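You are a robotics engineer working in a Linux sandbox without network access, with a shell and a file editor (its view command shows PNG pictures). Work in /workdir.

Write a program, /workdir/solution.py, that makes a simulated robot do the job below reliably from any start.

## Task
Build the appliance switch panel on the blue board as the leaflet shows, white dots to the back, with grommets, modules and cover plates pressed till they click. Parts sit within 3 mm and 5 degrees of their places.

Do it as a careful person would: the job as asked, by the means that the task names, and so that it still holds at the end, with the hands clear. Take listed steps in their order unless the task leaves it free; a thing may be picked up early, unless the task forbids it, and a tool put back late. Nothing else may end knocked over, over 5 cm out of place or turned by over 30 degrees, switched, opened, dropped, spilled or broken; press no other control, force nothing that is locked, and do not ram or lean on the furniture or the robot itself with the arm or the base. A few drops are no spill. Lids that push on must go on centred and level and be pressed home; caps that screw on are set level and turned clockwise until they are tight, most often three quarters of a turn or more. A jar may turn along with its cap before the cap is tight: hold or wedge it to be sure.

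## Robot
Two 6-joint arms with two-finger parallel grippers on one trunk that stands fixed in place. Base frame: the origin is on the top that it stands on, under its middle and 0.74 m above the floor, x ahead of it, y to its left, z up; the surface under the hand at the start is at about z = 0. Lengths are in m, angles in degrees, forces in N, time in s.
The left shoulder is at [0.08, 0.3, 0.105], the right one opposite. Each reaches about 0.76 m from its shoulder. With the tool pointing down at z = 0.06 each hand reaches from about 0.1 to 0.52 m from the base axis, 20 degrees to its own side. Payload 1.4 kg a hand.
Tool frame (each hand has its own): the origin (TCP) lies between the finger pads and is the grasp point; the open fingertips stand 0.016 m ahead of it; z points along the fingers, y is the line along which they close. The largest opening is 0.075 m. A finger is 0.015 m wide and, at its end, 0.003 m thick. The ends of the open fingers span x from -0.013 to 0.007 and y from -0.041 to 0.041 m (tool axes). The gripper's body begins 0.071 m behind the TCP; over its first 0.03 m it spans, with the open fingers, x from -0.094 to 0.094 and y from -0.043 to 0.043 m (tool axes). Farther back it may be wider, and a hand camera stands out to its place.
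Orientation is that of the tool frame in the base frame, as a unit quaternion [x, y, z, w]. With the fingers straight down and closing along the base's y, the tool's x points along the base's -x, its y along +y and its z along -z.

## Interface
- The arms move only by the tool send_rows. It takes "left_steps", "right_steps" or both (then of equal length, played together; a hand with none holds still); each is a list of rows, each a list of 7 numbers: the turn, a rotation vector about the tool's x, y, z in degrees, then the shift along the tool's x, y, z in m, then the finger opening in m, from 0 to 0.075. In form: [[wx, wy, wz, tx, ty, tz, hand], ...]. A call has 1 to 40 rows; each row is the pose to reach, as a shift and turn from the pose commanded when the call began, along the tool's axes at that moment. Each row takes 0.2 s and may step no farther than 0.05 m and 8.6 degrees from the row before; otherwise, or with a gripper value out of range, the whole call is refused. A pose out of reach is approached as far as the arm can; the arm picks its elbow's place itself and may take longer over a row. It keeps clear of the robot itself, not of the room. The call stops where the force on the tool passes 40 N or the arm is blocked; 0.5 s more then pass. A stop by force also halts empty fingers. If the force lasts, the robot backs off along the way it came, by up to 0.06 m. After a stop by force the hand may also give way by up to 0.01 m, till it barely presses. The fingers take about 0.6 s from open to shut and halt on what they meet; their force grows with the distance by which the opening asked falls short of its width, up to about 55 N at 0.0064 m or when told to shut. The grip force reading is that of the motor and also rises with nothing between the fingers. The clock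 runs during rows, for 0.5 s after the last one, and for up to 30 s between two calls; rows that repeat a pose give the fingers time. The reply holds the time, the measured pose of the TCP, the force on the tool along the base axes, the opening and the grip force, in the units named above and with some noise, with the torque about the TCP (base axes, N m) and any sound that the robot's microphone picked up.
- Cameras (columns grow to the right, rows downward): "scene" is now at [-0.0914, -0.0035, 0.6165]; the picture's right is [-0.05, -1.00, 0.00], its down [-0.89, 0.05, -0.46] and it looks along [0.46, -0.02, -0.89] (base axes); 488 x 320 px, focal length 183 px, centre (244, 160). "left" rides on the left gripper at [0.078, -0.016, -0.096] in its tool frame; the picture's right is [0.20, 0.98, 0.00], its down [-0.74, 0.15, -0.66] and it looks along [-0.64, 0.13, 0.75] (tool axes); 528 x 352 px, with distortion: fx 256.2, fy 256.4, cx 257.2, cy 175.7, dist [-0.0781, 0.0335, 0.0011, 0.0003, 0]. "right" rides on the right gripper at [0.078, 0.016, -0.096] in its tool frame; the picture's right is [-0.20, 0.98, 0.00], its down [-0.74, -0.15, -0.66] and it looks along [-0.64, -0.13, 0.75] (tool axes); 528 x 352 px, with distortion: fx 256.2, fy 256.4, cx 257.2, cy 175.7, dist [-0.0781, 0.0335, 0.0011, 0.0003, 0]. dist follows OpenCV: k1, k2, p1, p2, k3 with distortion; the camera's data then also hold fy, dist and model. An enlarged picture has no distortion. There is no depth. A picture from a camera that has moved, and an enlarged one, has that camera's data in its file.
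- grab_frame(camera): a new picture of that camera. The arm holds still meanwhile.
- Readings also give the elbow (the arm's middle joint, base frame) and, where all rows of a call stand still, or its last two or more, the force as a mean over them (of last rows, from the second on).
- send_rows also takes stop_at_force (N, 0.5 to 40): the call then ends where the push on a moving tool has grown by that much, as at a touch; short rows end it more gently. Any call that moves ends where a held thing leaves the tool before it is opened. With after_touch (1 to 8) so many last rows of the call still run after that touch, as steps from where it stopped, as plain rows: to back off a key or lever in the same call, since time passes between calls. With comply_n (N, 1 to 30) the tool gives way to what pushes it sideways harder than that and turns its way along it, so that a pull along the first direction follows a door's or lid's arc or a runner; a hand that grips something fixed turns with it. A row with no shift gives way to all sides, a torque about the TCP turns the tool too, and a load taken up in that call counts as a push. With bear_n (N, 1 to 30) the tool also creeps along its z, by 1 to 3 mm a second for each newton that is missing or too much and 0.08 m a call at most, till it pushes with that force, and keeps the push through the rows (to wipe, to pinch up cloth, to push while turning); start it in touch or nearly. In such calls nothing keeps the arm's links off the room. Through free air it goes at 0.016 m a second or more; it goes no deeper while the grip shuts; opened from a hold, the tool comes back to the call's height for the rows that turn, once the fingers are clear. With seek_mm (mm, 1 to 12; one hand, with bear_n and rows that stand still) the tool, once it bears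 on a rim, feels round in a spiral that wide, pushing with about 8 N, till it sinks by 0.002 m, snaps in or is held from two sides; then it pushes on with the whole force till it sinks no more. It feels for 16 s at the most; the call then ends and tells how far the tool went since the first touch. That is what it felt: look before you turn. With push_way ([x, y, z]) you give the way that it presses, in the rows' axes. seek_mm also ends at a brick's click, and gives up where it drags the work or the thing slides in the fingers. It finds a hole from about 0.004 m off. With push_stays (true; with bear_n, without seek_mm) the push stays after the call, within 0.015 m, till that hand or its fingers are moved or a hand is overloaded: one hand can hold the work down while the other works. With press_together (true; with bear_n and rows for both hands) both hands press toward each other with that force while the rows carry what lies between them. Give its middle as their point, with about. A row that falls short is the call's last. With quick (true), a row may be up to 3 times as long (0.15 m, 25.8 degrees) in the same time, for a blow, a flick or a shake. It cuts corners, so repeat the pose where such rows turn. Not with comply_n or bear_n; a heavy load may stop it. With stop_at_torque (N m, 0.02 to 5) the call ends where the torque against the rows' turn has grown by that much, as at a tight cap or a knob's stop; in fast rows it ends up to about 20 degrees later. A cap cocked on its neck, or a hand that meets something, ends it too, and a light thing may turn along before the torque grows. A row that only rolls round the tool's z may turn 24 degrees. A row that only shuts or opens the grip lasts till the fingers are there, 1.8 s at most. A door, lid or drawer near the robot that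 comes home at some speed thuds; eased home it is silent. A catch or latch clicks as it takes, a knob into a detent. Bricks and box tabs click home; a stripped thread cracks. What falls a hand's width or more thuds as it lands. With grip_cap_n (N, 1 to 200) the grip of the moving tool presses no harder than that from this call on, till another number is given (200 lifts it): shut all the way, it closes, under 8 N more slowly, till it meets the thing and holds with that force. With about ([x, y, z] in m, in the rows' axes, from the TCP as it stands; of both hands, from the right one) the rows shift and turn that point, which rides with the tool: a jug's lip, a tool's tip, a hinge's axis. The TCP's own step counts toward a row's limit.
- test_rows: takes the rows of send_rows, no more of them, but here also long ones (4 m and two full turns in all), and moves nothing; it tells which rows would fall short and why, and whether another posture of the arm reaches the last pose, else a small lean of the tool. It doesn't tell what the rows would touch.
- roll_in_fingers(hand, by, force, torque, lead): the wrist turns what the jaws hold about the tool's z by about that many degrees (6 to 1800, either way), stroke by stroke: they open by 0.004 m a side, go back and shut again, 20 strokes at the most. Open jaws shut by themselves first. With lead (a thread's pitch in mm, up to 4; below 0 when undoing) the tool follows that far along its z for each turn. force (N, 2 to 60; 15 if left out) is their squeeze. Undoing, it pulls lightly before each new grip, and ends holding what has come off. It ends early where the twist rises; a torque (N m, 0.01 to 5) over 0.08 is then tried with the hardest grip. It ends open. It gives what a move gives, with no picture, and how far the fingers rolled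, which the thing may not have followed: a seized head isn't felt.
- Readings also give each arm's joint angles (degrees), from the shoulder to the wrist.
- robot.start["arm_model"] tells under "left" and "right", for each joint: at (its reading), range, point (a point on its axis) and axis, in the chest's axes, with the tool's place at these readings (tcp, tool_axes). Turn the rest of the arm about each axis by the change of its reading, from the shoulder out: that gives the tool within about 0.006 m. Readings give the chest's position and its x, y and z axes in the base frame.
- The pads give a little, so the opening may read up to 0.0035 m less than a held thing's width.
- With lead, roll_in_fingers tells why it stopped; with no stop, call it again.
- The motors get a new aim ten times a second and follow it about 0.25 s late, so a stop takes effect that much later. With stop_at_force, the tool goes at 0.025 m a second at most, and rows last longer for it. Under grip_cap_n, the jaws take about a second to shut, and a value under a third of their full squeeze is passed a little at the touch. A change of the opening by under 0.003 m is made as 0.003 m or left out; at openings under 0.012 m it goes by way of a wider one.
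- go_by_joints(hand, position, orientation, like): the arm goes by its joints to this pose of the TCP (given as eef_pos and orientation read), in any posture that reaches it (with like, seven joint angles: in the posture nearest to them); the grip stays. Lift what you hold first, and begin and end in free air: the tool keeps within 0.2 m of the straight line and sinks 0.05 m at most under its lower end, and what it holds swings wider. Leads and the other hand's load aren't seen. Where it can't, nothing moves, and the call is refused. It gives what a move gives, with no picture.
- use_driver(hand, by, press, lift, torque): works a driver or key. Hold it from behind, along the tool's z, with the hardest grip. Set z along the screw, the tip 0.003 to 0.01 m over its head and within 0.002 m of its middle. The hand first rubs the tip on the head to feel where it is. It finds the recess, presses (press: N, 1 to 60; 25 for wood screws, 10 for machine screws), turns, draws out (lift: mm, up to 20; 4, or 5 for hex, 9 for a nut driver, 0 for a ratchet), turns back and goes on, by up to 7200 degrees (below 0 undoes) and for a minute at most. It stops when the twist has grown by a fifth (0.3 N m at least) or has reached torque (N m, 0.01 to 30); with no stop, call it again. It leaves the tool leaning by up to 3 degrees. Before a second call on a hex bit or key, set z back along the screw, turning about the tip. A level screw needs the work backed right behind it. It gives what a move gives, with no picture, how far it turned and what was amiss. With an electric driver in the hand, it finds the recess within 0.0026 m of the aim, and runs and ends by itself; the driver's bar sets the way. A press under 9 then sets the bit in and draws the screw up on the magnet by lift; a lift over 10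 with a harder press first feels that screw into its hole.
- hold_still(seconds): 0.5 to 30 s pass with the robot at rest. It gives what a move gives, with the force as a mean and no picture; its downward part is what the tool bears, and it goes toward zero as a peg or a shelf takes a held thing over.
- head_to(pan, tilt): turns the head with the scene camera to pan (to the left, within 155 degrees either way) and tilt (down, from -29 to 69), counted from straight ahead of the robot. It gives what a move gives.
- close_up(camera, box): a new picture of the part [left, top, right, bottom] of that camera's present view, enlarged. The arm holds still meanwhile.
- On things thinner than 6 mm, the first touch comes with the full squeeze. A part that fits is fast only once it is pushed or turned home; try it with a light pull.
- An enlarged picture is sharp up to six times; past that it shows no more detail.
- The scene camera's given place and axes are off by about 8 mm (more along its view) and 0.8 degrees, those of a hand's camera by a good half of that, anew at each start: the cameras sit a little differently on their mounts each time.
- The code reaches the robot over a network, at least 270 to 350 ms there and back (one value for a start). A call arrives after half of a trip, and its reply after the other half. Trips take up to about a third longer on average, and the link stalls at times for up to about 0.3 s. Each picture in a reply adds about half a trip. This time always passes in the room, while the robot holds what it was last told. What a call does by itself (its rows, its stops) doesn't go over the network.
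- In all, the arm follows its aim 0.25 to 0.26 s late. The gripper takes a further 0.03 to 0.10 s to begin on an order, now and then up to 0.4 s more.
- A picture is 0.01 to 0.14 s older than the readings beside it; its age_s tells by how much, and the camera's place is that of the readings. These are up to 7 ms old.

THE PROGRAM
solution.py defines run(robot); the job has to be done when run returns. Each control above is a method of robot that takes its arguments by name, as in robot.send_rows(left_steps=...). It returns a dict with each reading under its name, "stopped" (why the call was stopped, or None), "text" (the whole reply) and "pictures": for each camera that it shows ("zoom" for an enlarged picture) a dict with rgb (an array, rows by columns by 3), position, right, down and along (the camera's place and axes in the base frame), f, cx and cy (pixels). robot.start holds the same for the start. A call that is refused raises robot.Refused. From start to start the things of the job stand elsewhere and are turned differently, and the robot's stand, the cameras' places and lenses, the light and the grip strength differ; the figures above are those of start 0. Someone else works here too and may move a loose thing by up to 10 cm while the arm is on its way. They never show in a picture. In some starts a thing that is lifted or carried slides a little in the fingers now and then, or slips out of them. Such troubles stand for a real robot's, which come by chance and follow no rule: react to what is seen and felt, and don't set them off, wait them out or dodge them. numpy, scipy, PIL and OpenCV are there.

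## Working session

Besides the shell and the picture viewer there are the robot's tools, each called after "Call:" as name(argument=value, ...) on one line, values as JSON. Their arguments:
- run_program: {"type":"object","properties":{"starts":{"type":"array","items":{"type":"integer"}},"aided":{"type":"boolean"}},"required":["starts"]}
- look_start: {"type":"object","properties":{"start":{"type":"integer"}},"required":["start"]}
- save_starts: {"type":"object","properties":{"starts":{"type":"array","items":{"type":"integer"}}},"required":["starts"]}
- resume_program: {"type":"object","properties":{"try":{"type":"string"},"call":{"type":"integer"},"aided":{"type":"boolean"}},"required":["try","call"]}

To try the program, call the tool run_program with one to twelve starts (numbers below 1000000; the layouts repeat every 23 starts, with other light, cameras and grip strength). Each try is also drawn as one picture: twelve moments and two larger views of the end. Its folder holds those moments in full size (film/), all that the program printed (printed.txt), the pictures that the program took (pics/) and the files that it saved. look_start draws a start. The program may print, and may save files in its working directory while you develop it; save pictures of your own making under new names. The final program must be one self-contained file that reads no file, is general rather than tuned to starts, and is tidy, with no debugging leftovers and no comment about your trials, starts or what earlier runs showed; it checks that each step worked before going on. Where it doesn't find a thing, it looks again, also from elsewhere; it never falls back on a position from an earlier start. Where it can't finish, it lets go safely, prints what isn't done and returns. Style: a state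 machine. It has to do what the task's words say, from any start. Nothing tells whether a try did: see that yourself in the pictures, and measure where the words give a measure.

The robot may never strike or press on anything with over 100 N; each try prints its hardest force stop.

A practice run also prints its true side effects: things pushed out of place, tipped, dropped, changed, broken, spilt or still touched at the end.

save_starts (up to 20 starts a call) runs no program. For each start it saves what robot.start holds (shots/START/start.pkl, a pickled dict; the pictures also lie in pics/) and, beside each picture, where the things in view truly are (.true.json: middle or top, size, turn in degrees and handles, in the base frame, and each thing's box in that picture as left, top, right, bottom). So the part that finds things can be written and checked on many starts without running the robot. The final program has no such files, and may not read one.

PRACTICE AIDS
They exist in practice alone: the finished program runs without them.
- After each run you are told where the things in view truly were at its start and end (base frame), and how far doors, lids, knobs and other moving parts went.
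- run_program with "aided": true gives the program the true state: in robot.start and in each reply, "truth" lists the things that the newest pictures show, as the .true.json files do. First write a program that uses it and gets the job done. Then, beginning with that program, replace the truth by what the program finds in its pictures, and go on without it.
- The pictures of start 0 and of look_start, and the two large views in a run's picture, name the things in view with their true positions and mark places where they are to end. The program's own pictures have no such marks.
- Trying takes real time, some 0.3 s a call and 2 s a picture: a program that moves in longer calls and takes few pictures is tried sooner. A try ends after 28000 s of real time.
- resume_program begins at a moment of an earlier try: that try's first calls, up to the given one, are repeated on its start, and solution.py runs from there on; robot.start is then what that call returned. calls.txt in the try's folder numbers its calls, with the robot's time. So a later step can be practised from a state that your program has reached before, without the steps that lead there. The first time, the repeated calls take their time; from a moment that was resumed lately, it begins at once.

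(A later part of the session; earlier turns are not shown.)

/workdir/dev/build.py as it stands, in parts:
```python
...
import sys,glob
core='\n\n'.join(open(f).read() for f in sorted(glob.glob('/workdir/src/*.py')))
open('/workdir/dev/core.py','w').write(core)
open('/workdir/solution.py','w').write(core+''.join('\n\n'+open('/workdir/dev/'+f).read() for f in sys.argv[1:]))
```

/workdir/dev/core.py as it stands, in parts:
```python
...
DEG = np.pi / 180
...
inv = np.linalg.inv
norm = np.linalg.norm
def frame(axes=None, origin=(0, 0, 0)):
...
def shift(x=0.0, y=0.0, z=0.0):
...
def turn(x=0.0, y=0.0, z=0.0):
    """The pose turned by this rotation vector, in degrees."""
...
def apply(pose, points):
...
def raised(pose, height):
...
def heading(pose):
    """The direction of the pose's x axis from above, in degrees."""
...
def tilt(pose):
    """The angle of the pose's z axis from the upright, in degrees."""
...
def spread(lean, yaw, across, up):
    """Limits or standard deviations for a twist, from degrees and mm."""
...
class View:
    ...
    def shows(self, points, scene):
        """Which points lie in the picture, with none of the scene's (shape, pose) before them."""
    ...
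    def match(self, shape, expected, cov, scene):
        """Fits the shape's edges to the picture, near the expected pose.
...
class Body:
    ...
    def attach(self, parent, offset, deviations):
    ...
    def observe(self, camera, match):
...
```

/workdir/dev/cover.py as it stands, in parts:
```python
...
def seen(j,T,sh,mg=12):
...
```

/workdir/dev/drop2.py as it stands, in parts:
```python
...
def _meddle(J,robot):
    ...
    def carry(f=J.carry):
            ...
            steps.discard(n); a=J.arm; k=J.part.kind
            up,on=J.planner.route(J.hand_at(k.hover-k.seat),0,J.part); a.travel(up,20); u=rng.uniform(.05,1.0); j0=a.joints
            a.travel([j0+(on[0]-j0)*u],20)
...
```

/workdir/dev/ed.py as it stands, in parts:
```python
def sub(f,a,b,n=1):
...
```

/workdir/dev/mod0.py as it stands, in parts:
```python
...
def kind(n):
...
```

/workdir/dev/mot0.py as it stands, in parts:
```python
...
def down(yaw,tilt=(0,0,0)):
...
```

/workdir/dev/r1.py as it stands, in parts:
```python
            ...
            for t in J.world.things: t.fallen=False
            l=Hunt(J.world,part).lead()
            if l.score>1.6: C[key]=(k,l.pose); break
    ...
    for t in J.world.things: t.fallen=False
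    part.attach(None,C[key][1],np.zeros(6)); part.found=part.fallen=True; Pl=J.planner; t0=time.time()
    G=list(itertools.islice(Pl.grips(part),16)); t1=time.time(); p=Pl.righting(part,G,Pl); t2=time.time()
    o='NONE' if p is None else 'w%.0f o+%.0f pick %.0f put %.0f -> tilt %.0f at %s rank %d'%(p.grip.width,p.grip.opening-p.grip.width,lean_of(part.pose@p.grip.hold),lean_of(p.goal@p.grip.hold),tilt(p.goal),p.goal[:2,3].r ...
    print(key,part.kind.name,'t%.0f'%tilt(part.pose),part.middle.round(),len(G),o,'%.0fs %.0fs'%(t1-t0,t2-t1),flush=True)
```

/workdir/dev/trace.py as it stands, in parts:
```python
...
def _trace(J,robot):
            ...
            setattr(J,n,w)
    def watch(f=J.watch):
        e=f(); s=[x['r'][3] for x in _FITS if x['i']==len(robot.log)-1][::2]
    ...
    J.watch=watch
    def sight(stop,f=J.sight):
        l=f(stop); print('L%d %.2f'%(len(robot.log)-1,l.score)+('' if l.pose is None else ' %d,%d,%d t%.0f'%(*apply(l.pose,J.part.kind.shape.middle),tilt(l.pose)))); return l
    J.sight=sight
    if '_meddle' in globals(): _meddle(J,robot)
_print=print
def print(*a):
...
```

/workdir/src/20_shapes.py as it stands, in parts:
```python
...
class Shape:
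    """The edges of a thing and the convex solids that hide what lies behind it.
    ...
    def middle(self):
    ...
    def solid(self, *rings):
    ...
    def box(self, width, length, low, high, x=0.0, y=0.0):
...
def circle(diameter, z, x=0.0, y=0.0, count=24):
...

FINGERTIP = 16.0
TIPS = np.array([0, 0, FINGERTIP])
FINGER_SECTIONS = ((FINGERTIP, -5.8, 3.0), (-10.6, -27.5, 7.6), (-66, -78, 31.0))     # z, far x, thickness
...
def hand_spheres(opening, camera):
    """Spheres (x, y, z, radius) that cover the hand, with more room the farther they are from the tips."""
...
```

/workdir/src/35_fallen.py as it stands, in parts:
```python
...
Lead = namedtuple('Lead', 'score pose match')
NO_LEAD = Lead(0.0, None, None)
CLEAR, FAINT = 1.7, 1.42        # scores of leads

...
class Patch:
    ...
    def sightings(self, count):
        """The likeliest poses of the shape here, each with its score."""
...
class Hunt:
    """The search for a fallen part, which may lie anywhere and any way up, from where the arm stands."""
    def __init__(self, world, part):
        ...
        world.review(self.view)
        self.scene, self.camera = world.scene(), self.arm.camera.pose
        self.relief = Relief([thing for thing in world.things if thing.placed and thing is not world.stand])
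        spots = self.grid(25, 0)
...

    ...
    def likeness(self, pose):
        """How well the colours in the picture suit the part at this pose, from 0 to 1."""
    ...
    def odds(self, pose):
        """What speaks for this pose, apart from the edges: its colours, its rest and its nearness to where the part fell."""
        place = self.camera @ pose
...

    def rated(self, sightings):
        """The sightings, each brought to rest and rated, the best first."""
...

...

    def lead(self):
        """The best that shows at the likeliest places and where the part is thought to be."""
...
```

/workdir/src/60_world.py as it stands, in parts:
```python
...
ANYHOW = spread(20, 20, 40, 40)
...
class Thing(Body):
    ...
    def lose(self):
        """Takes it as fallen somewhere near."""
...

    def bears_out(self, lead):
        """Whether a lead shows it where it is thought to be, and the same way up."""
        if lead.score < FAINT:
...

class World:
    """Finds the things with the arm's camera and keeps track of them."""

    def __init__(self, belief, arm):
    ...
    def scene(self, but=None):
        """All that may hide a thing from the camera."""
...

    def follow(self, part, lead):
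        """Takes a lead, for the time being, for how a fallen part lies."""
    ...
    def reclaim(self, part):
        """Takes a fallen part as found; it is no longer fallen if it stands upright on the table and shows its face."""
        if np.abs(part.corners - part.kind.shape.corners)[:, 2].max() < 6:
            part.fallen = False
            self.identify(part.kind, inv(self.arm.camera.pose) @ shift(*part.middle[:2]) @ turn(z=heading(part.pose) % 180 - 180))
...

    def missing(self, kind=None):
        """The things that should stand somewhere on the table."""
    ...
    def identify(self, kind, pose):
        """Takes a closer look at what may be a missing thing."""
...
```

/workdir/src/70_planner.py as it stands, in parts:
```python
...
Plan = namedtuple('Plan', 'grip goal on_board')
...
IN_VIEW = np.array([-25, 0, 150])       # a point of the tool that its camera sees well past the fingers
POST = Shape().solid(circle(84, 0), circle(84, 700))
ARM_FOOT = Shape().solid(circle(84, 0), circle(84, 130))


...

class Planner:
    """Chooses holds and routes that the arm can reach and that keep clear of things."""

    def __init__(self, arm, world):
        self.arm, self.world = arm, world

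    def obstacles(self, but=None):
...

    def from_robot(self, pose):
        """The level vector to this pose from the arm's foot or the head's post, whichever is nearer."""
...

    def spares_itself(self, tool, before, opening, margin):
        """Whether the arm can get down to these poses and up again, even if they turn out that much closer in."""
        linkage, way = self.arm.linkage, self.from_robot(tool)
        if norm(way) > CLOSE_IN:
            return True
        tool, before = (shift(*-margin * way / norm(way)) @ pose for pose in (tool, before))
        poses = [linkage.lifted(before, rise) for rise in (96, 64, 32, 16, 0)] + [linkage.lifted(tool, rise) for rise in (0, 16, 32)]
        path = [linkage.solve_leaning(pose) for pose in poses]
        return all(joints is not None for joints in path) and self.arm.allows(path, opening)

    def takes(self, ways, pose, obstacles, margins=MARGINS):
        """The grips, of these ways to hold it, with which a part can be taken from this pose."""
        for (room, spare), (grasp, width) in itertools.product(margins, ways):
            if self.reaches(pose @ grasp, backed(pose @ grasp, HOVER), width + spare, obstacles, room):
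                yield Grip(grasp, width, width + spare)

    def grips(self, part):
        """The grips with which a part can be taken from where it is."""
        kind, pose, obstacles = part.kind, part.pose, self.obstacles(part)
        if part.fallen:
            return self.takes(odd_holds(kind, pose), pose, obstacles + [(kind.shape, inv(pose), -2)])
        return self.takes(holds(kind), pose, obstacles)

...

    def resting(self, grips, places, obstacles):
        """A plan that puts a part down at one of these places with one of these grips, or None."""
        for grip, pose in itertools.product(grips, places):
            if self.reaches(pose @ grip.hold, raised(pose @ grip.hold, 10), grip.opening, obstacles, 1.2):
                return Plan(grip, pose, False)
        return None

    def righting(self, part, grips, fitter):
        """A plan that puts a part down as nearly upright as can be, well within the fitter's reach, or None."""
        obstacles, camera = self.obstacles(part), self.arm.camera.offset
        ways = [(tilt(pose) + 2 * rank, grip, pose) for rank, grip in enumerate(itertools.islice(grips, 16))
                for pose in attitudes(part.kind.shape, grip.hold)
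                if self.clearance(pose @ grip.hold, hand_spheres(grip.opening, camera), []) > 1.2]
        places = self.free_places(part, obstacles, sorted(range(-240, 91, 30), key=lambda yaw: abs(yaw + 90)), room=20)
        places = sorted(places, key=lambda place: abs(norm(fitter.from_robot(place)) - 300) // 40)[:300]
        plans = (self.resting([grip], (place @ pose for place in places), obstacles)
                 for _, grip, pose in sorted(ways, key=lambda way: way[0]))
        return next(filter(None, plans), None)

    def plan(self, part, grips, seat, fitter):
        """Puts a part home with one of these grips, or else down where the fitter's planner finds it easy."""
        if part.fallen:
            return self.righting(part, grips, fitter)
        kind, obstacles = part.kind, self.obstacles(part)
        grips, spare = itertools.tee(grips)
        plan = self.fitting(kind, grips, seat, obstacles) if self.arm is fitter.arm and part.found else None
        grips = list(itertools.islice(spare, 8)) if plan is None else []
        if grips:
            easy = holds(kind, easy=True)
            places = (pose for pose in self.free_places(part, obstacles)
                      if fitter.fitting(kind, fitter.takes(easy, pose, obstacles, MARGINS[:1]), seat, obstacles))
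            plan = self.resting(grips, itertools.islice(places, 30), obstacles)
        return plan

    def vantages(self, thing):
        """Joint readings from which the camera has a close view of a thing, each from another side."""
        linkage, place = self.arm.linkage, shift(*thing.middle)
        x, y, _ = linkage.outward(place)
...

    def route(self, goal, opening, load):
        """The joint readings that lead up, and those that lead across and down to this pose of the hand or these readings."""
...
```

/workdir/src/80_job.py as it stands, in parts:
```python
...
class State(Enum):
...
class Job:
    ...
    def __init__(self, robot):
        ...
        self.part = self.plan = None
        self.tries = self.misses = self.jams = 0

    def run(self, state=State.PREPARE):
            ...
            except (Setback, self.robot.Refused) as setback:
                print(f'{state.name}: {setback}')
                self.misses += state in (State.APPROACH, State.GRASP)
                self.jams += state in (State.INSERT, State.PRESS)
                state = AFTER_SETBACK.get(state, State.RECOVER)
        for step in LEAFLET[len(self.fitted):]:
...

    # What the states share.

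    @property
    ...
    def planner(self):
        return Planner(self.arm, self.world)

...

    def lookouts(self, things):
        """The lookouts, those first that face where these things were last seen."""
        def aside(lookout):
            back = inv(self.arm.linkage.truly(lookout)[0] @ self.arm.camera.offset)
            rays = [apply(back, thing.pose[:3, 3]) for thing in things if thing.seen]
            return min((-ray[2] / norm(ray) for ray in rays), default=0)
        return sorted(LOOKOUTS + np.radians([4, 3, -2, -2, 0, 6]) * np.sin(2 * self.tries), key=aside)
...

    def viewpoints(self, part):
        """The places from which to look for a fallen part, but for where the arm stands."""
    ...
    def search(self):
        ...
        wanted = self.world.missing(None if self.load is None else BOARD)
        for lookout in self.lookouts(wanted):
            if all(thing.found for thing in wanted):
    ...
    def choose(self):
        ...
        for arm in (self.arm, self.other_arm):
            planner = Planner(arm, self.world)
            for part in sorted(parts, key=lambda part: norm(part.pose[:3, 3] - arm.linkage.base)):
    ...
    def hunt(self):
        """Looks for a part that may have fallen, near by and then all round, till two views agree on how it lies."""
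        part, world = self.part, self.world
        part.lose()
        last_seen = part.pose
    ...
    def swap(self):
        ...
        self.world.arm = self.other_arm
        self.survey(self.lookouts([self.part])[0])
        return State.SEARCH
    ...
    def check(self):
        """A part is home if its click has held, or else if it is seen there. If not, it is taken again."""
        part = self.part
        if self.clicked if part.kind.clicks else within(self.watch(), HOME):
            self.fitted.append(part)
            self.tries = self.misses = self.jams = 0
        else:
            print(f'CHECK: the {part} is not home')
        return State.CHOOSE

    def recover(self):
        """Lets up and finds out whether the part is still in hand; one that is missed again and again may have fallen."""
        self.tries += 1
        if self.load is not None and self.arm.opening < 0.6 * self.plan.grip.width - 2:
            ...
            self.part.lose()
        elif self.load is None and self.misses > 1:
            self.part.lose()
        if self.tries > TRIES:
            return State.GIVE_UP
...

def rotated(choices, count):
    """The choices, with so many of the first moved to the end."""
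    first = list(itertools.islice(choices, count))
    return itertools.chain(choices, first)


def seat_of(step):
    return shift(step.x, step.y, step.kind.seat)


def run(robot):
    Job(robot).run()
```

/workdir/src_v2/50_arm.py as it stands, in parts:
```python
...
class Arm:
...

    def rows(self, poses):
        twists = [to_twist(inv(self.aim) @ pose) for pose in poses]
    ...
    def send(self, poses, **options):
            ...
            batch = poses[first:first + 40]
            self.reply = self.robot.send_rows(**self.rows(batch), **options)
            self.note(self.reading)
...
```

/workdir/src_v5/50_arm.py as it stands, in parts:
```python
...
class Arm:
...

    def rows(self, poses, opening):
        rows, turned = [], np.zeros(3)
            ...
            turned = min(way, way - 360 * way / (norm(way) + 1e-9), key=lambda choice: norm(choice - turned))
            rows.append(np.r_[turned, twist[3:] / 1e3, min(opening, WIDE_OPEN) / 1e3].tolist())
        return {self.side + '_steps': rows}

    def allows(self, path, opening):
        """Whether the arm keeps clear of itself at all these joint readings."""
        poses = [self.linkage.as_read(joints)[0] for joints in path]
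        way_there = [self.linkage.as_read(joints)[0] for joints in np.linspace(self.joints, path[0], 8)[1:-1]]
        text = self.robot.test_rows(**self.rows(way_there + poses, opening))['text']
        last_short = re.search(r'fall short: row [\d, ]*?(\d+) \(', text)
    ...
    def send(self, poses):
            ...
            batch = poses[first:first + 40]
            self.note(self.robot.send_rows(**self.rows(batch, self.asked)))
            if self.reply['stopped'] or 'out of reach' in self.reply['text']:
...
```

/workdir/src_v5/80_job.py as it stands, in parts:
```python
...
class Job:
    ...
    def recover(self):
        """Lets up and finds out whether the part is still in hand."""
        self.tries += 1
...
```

View /workdir/pics/m.png

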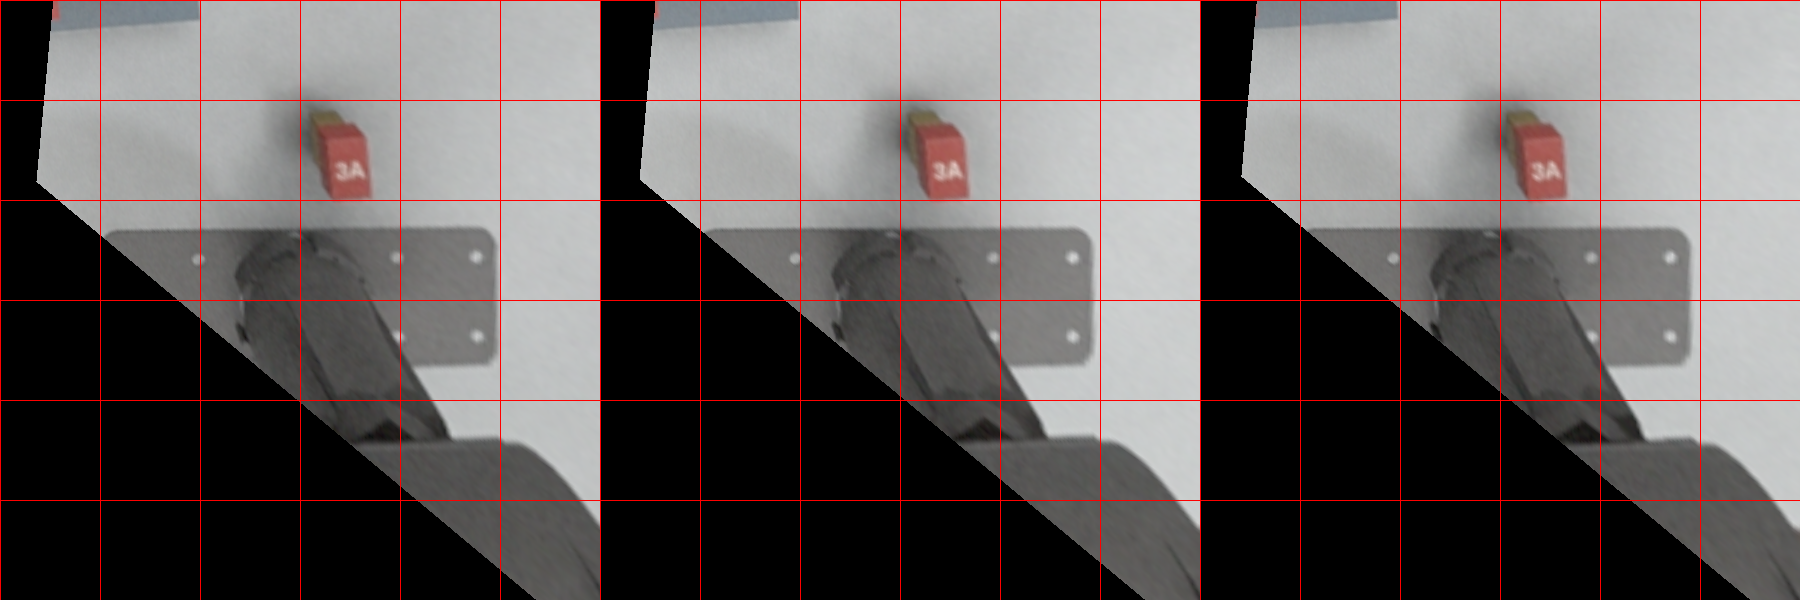

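```bash
cd /workdir && cat > /tmp/e.py <<'E'
import sys; sys.path.insert(0,'/workdir/dev')
from ed import sub
def cut(f,a,b,new):
    p='/workdir/src/'+f; s=open(p).read(); i=s.index(a); j=s.index(b,i) if b else len(s); open(p,'w').write(s[:i]+new+s[j:])
sub('20_shapes.py','''FINGERTIP = 16.0
''','''POST = Shape().solid(circle(84, 0), circle(84, 700))        # of the robot's head
ARM_FOOT = Shape().solid(circle(84, 0), circle(84, 130)).box(72, 200, 0, 6)
FINGERTIP = 16.0
''')
f='35_fallen.py'
sub(f,'''NO_LEAD = Lead(0.0, None, None)
''','')
sub(f,'''        self.scene, self.camera = world.scene(), self.arm.camera.pose
''','''        self.camera = self.arm.camera.pose
        self.scene = world.scene() + [(ARM_FOOT, inv(self.camera) @ shift(*self.arm.linkage.base))]
''')
cut(f,'''        """What speaks for this pose''','''    def rated(''','''        """What speaks for this pose, apart from the edges: its colours, its standing or resting, and its nearness."""
        place = self.camera @ pose
        standing = 0.08 * np.exp(-(tilt(place) / 6) ** 2)
        unrest = min(self.relief.unrest(self.shape, place) / (20 * self.shape.cell), 0.5)
        way = min(norm((apply(place, self.shape.middle) - self.part.middle)[:2]) / 1500, 0.15) * self.part.seen
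        return self.likeness(pose) + standing - unrest - way

''')
cut(f,'    def lead(self):',None,'''    def best(self, hints):
        """The best few leads, all different, from the likeliest places and from these poses; the very best first."""
        hints = [inv(self.camera) @ hint for hint in hints]
        leads = [lead for place in self.places()[:3] for lead in self.leads(place)]
        place = apply(hints[0], self.shape.middle)
        if self.view.shows(place[None], self.scene[:1]).all():
            leads += self.leads(place, hints)
        best, least = [], max([FAINT] + [lead.score - 0.2 for lead in leads])
        for lead in sorted(leads, key=lambda lead: -lead.score):
            if lead.score > least and not any(agree(self.shape, lead, other, 6) for other in best):
                best.append(lead)
        return best


def agree(shape, first, second, degrees=12):
    """Whether two leads show the shape at the same place and the same way up."""
    between = inv(first.pose) @ second.pose
    return norm(apply(between, shape.middle) - shape.middle) < 12 and tilt(between) < degrees
''')
f='50_arm.py'
sub(f,'def rows(self, poses, opening):','def rows(self, poses):')
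sub(f,'min(opening, WIDE_OPEN)','min(self.asked, WIDE_OPEN)')
sub(f,'''    def allows(self, path, opening):
        """Whether the arm keeps clear of itself at all these joint readings."""''','''    def allows(self, path):
        """Whether the arm, with its fingers as they are now, keeps clear of itself at all these joint readings."""''')
sub(f,'self.rows(way_there + poses, opening)','self.rows(way_there + poses)')
sub(f,'self.rows(batch, self.asked)','self.rows(batch)')
f='60_world.py'
cut(f,'''
    def bears_out(''','''

class World''','')
cut(f,'    def follow(self','    def missing(','''    def reclaim(self, part, lead):
        """Takes a lead for how a fallen part lies; it is no longer fallen if it stands on the table and shows its face."""
        camera = self.arm.camera
        part.attach(None, lead.pose, ANYHOW)
        part.observe(camera, lead.match._replace(cov=lead.match.cov + np.diag(spread(2, 2, 2, 2) ** 2)))
        part.fallen = np.abs(part.corners - part.kind.shape.corners)[:, 2].max() > 6
        if not part.fallen:
            self.identify(part.kind, inv(camera.pose) @ shift(*part.middle[:2]) @ turn(z=heading(part.pose) % 180 - 180))
        part.fallen = not part.found
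        part.seen = part.found = True

''')
f='70_planner.py'
sub(f,'''POST = Shape().solid(circle(84, 0), circle(84, 700))
ARM_FOOT = Shape().solid(circle(84, 0), circle(84, 130))
''','')
sub(f,'''class Planner:
    """Chooses holds and routes that the arm can reach and that keep clear of things."""

    def __init__(self, arm, world):
        self.arm, self.world = arm, world
''','''def rotated(choices, count):
    """The choices, with so many of the first moved to the end."""
    choices = iter(choices)
    first = list(itertools.islice(choices, count))
    return itertools.chain(choices, first)


class Planner:
    """Chooses holds and routes that the arm can reach and that keep clear of things.

    For each way that was blocked, it passes over some of the best places to put a part down.
    """

    def __init__(self, arm, world, blocks=0):
        self.arm, self.world, self.blocks = arm, world, blocks
''')
cut(f,'    def from_robot(','    def takes(','''    def spares_itself(self, tool, before, opening, margin):
        """Whether the arm can get down to these poses and up again, even if they turn out that much closer in."""
        linkage = self.arm.linkage
        way = min(linkage.outward(tool), tool[:3, 3] * (1, 1, 0), key=norm)
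        if norm(way) > CLOSE_IN:
            return True
        tool, before = (shift(*-margin * way / norm(way)) @ pose for pose in (tool, before))
        poses = [linkage.lifted(before, rise) for rise in (96, 64, 32, 16, 0)] + [linkage.lifted(tool, rise) for rise in (0, 16, 32)]
        path = [linkage.solve_leaning(pose) for pose in poses]
        if any(joints is None for joints in path):
            return False
        self.try_opening(opening)
        return self.arm.allows(path)

    def try_opening(self, opening):
        """Sets the fingers to this opening, if they are empty and have room."""
        arm = self.arm
        if abs(arm.asked - opening) > 2 and not any(thing.parent is arm.hand for thing in self.world.things):
            if self.clearance(arm.hand.pose, hand_spheres(opening, arm.camera.offset), self.obstacles()) > 3:
                arm.grip(opening)

''')
cut(f,'    def resting(','    def plan(','''    def resting(self, grips, places, obstacles):
        """A plan that puts a part down at one of these places with one of these grips, or None.

        Where the part is left on its side, the hand also has to get at it leaning the other way.
        """
        for grip, pose in itertools.product(grips, places):
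            tool = pose @ grip.hold
            ways = [(tool, raised(tool, 16)), (tool, backed(tool, HOVER))]
            if tilt(pose) > 30:
                facing_it = shift(*apply(tool, TIPS)) @ turn(z=180) @ frame(tool[:3, :3]) @ shift(*-TIPS)
                ways.append((facing_it, backed(facing_it, HOVER)))
            if all(self.reaches(*way, grip.opening, obstacles, 1.2) for way in ways):
                return Plan(grip, pose, False)
        return None

    def righting(self, part, grips, fitter):
        """A plan that puts a part down as nearly upright as can be, well within the fitter's reach, or None."""
        def awkward(place):
            return abs(norm(fitter.arm.linkage.outward(place)) - 300) // 40 + 3 * (norm(place[:2, 3]) < CLOSE_IN + 30)

        obstacles, camera = self.obstacles(part), self.arm.camera.offset
        ways = [(tilt(pose) + 2 * rank, grip, pose) for rank, grip in enumerate(itertools.islice(grips, 16))
                for pose in attitudes(part.kind.shape, grip.hold)
                if self.clearance(pose @ grip.hold, hand_spheres(grip.opening, camera), []) > 1.2]
        places = self.free_places(part, obstacles, sorted(range(-240, 91, 30), key=lambda yaw: abs(yaw + 90)), room=20)
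        places = list(rotated(sorted(places, key=awkward)[:400], 50 * self.blocks))
        plans = (self.resting([grip], (place @ pose for place in places), obstacles)
                 for _, grip, pose in sorted(ways, key=lambda way: way[0]))
        return next(filter(None, plans), None)

''')
sub(f,'itertools.islice(places, 30), obstacles)','rotated(itertools.islice(places, 30), 5 * self.blocks), obstacles)')
sub(f,'''    def vantages(self, thing):
        """Joint readings from which the camera has a close view of a thing, each from another side."""
        linkage, place = self.arm.linkage, shift(*thing.middle)''','''    def vantages(self, point):
        """Joint readings from which the camera has a close view of a point, each from another side."""
        linkage, place = self.arm.linkage, shift(*point)''')
cut(f,'    def route(',None,'''    def rising(self, joints, upright):
        """Joint readings that lead up from these: straight up, if that is asked for, and on by the shoulder."""
        linkage = self.arm.linkage
        pose = linkage.truly(joints)[0]
        straight = (linkage.solve_leaning(linkage.lifted(pose, rise)) for rise in range(16, 161, 16) if upright)
        leg = [joints, *itertools.takewhile(lambda higher: higher is not None, straight)]
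        return leg + [leg[-1] - (0, back, 0, 0, 0, 0) for back in np.radians([5, 10, 15, 20]) if leg[-1][1] - back > -35 * DEG]

    def route(self, goal, opening, load):
        """The joint readings that lead up, and those that lead across and down to this pose of the hand or these readings."""
        arm, obstacles = self.arm, self.obstacles(load)
        spheres = hand_spheres(max(arm.opening, opening), arm.camera.offset)
        if load is not None:
            rim = apply(load.offset, np.r_[outline(load.kind.shape, 0), outline(load.kind.shape, load.kind.top)])
            spheres = np.r_[spheres, np.c_[rim, np.zeros(len(rim))]]

        def free(path, room):
            scattered = np.array(path)[np.argsort(np.arange(-1, len(path) - 1) * 0.618 % 1)]
            return all(self.clearance(arm.linkage.truly(joints)[0], spheres, obstacles, floor=30) > room for joints in scattered)

        def ways():
            for rolled, room in itertools.product((0.5, 1, 0), (14, 3)):        # the share of the wrist's roll done by half way
                heights = itertools.product(*([i for i, joints in enumerate(leg) if free([joints], room)] for leg in (ups, downs)))
                for i, j in sorted(heights, key=norm):
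                    midway = ups[i] + (downs[j] - ups[i]) * np.r_[[0.5 if rolled == 0.5 else 1 - rolled] * 5, rolled]
                    across = np.r_[steps(ups[i], midway), steps(midway, downs[j])]
                    if free(across, room):
                        yield across, ups[1:i + 1], [midway, *downs[j::-1]]

        end = goal if goal.ndim == 1 else arm.linkage.solve_leaning(goal)
        ups, downs = self.rising(arm.joints, True), [] if end is None else self.rising(end, goal.ndim > 1)
        for across, up, onward in itertools.islice(ways(), 40):
            if arm.allows(across[::len(across) // 30 + 1]):
                return up, onward
        raise NoWay('there is no free way')


def steps(start, end):
    return np.linspace(start, end, int(np.abs(end - start).max() / (2.5 * DEG)) + 2)
''')
f='80_job.py'
sub(f,'self.tries = self.misses = self.jams = 0','self.tries = self.misses = self.jams = self.blocks = 0',0)
sub(f,'''                print(f'{state.name}: {setback}')
                self.misses += state in (State.APPROACH, State.GRASP)
                self.jams += state in (State.INSERT, State.PRESS)
''','''                print(f'{state.name}: {setback}')
                self.count(state, setback)
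''')
sub(f,'''    # What the states share.
''','''    def count(self, state, setback):
        """Counts a setback, so that the next try differs. A part that is missed twice may have fallen."""
        self.blocks += isinstance(setback, NoWay)
        self.jams += state in (State.INSERT, State.PRESS)
        if state in (State.APPROACH, State.GRASP):
            self.misses += 1
            if self.misses % 2 == 0 and self.load is None:
                self.part.lose()

    # What the states share.
''')
sub(f,'return Planner(self.arm, self.world)','return Planner(self.arm, self.world, self.blocks)')
sub(f,'planner = Planner(arm, self.world)','planner = Planner(arm, self.world, self.blocks)')
sub(f,'''    def lookouts(self, things):
        """The lookouts, those first that face where these things were last seen."""''','''    def lookouts(self, points):
        """The lookouts, those first that face these points."""''')
sub(f,'''            rays = [apply(back, thing.pose[:3, 3]) for thing in things if thing.seen]
''','''            rays = [apply(back, point) for point in points]
''')
sub(f,'self.lookouts(wanted)','self.lookouts([thing.middle for thing in wanted if thing.seen])')
sub(f,'self.lookouts([self.part])[0]','self.lookouts([self.part.middle])[0]')
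cut(f,'    def viewpoints(','    def watch(','''    def sightings(self, poses):
        """The leads to the fallen part from one new place after another; those that face the first pose come first."""
        points = [apply(pose, self.part.kind.shape.middle) for pose in poses[:1]]
        stops = [stop for point in points for stop in self.planner.vantages(point)] + self.lookouts(points)
        for stop in stops:
            if np.abs(stop - self.arm.joints).max() > 20 * DEG:
                with suppress(NoWay):
                    self.go(stop)
                    yield Hunt(self.world, self.part).best(poses)

''')
cut(f,'        part, world = self.part, self.world\n        part.lose()','        part.fallen = False','''        part = self.part
        part.lose()
        for least in (CLEAR, FAINT):
            for first in self.sightings([part.pose] if part.seen else []):
                if first and first[0].score > least:
                    for second in itertools.islice(self.sightings([lead.pose for lead in first]), 2):
                        pairs = [pair for pair in itertools.product(first, second) if agree(part.kind.shape, *pair)]
                        if pairs:
                            self.world.reclaim(part, max(pairs, key=lambda pair: pair[0].score + pair[1].score)[1])
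                            return State.SEARCH
''')
sub('35_fallen.py','''        place = apply(hints[0], self.shape.middle)
        if self.view.shows(place[None], self.scene[:1]).all():
            leads += self.leads(place, hints)
''','''        for place in (apply(hint, self.shape.middle) for hint in hints[:1]):
            if self.view.shows(place[None], self.scene[:1]).all():
                leads += self.leads(place, hints)
''')
sub(f,'''"""Lets up and finds out whether the part is still in hand; one that is missed again and again may have fallen."""''','''"""Lets up and finds out whether the part is still in hand."""''')
sub(f,'''        elif self.load is None and self.misses > 1:
            self.part.lose()
''','')
cut(f,'def rotated(','def seat_of','')
s=open('/workdir/dev/trace.py').read(); i=s.index('    def sight('); j=s.index("    if '_meddle'")
s=s[:i]+s[j:]+'''
def _best(s,h,f=Hunt.best):
    r=f(s,h); print('L%d '%(len(_REC[0].log)-1)+(' '.join('%.2f t%.0f'%(l.score,tilt(l.pose)) for l in r[:3])+' @%d,%d,%d'%tuple(apply(r[0].pose,s.shape.middle)) if r else '-')); return r
Hunt.best=_best
'''
open('/workdir/dev/trace.py','w').write(s)
sub('dev/drop2.py','J.planner.route','J.planner.route')
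E
python3 /tmp/e.py && python3 dev/build.py rec.py opt.py trace.py drop2.py && cd dev && sed -i 's/l=Hunt(J.world,part).lead()/l=(Hunt(J.world,part).best([part.pose])+[Lead(0,0,0)])[0]/' r1.py && cat > /tmp/e2.py <<'E'
import sys; sys.path.insert(0,'/workdir/dev')
from ed import sub
sub('dev/r1.py',"    print(key,","""    if p:
        a=J.arm; a.linkage.joints=a.linkage.solve_leaning(raised(part.pose@p.grip.hold,10)); part.attach(a.hand,inv(p.grip.hold),np.zeros(6)); J.part,J.plan=part,p; t3=time.time()
        try: u,d=Pl.route(J.hand_at(15),0,part); o+=' route %d,%d %.0fs'%(len(u),len(d),time.time()-t3)
        except Setback as e: o+=' '+str(e)
    print(key,""")
sub('dev/r1.py',"Pl=J.planner;","J.blocks=0; J.arm.grip=lambda o:0; Pl=J.planner;")
E
python3 /tmp/e2.py; export OMP_NUM_THREADS=1; (timeout 570 python3 r1.py 0 > /tmp/f0 2>&1 & timeout 570 python3 r1.py 1 > /tmp/f1 2>&1; wait); cat /tmp/f0 /tmp/f1 | grep -v -E "t[01] \[" | cut -c1-150
```

```text
0:561 yoke t2 [357. -69.  69.] 16 w50 o+12 pick 1 put 0 -> tilt 0 at [ 210. -480.] rank 0 route 2,4 0s 0s 1s
3:234 yoke t29 [285. -26.  48.] 16 w50 o+12 pick 14 put 15 -> tilt 0 at [ 270. -480.] rank 0 route 5,4 1s 1s 2s
3:552 switch t86 [ 455. -308.   22.] 16 w36 o+12 pick 36 put 50 -> tilt 0 at [ 270. -480.] rank 1 route 5,8 1s 1s 2s
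7:212 switch t89 [ 459. -186.   25.] 16 w42 o+4 pick 44 put 45 -> tilt 0 at [ 270. -480.] rank 14 route 6,8 1s 3s 2s
7:363 carrier t112 [ 276. -148.   79.] 16 w28 o+7 pick 25 put 45 -> tilt 75 at [ 450. -304.] rank 3 route 2,4 0s 3s 15s
9:423 switch t78 [ 292. -287.   24.] 16 w27 o+12 pick 18 put 45 -> tilt 15 at [ 390. -451.] rank 0 route 4,5 0s 1s 3s
12:268 grommet t71 [ 356. -148.   45.] 16 w27 o+12 pick 35 put 37 -> tilt 0 at [ 270. -450.] rank 0 route 5,6 0s 6s 2s
12:420 fuse t47 [ 299. -112.   75.] 16 w36 o+12 pick 27 put 20 -> tilt 0 at [ 360. -390.] rank 0 route 4,4 0s 0s 2s
13:366 cover t179 [502. -76.  16.] 11 w3 o+12 pick 31 put 30 -> tilt 120 at [ 255. -506.] rank 0 route 3,4 1s 12s 16s
15:366 blank t33 [ 317. -151.   87.] 16 w27 o+12 pick 5 put 30 -> tilt 0 at [ 390. -300.] rank 0 route 4,6 1s 1s 2s
15:519 carrier t43 [ 330. -223.   43.] 5 w22 o+7 pick 57 put 30 -> tilt 90 at [ 332. -360.] rank 0 route 4,4 0s 4s 3s
15:672 cover t180 [ 480. -132.   16.] 16 w59 o+12 pick 30 put 45 -> tilt 105 at [ 290. -430.] rank 0 route 5,7 1s 3s 23s
15:832 cover t166 [ 453. -125.   33.] 16 w3 o+12 pick 18 put 45 -> tilt 105 at [ 289. -439.] rank 3 route 6,5 1s 5s 30s
16:223 yoke t28 [266. -13.  48.] 16 w50 o+12 pick 13 put 15 -> tilt 0 at [ 210. -480.] rank 0 route 4,4 1s 1s 2s
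16:373 switch t79 [ 267. -304.   28.] 16 w27 o+12 pick 19 put 45 -> tilt 15 at [ 330. -300.] rank 0 route 4,6 0s 1s 2s
16:532 cover t180 [ 493. -120.   16.] 16 w3 o+12 pick 30 put 45 -> tilt 105 at [ 161. -491.] rank 2 route 3,6 1s 4s 13s
18:519 fuse t178 [ 522. -107.   29.] 13 w27 o+12 pick 30 put 45 -> tilt 105 at [ 250. -444.] rank 0 route 3,7 2s 6s 8s
18:678 carrier t81 [ 278. -118.   77.] 16 w22 o+12 pick 19 put 30 -> tilt 90 at [ 331. -361.] rank 0 route 3,4 1s 2s 3s
18:839 cover t21 [440. -45.  27.] 6 w20 o+12 pick 3 put 24 -> tilt 0 at [ 390. -270.] rank 0 route 5,7 1s 10s 2s
1:572 carrier t177 [ 277. -341.   21.] 16 w18 o+12 pick 42 put 30 -> tilt 105 at [ 298. -423.] rank 0 route 3,5 1s 1s 8s
3:312 switch t34 [ 373. -160.   75.] 16 w27 o+12 pick 37 put 45 -> tilt 0 at [ 270. -480.] rank 0 route 3,4 0s 2s 2s
3:627 fuse t83 [ 298. -168.   40.] 0 NONE 2s 1s
7:287 switch t90 [ 459. -186.   25.] 16 w42 o+4 pick 45 put 45 -> tilt 0 at [ 270. -480.] rank 14 route 6,8 0s 3s 2s
9:345 fuse t86 [ 228. -111.   46.] 11 w35 o+7 pick 30 put 30 -> tilt 90 at [ 397. -360.] rank 0 route 4,6 1s 3s 2s
12:345 grommet t27 [ 338. -125.   47.] 16 w27 o+12 pick 32 put 12 -> tilt 0 at [ 300. -450.] rank 0 route 4,4 1s 9s 2s
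12:496 switch t87 [ 254. -256.   23.] 16 w37 o+12 pick 15 put 15 -> tilt 90 at [ 354. -387.] rank 0 route 3,5 0s 3s 2s
13:448 fuse t79 [ 257. -279.   29.] 16 w27 o+7 pick 19 put 45 -> tilt 15 at [ 270. -480.] rank 5 route 4,6 0s 4s 2s
15:444 fuse t34 [ 321. -202.   86.] 16 w27 o+12 pick 12 put 30 -> tilt 0 at [ 330. -300.] rank 0 route 3,5 0s 1s 2s
15:595 fuse t33 [ 321. -203.   86.] 16 w27 o+12 pick 12 put 30 -> tilt 0 at [ 330. -300.] rank 0 route 2,4 0s 1s 2s
16:144 yoke t24 [ 373. -121.   63.] 6 w15 o+7 pick 24 put 36 -> tilt 0 at [ 210. -480.] rank 0 route 3,4 0s 7s 2s
16:448 switch t85 [ 523. -184.   23.] 8 w42 o+12 pick 25 put 45 -> tilt 15 at [ 240. -480.] rank 0 route 5,6 0s 3s 2s
18:597 carrier t178 [ 234. -151.   45.] 16 w28 o+12 pick 47 put 45 -> tilt 90 at [ 243. -478.] rank 0 route 4,4 1s 1s 5s
18:917 fuse t79 [ 228. -371.   28.] 16 w27 o+12 pick 34 put 45 -> tilt 0 at [ 300. -420.] rank 0 route 5,7 0s 1s 2s
1:650 carrier t179 [ 277. -340.   21.] 16 w28 o+12 pick 45 put 30 -> tilt 105 at [ 305. -412.] rank 0 route 4,5 0s 1s 9s
1:807 cover t155 [478. -23.  28.] 5 w3 o+12 pick 20 put 45 -> tilt 90 at [ 345. -446.] rank 0 route 6,9 1s 8s 23s
```

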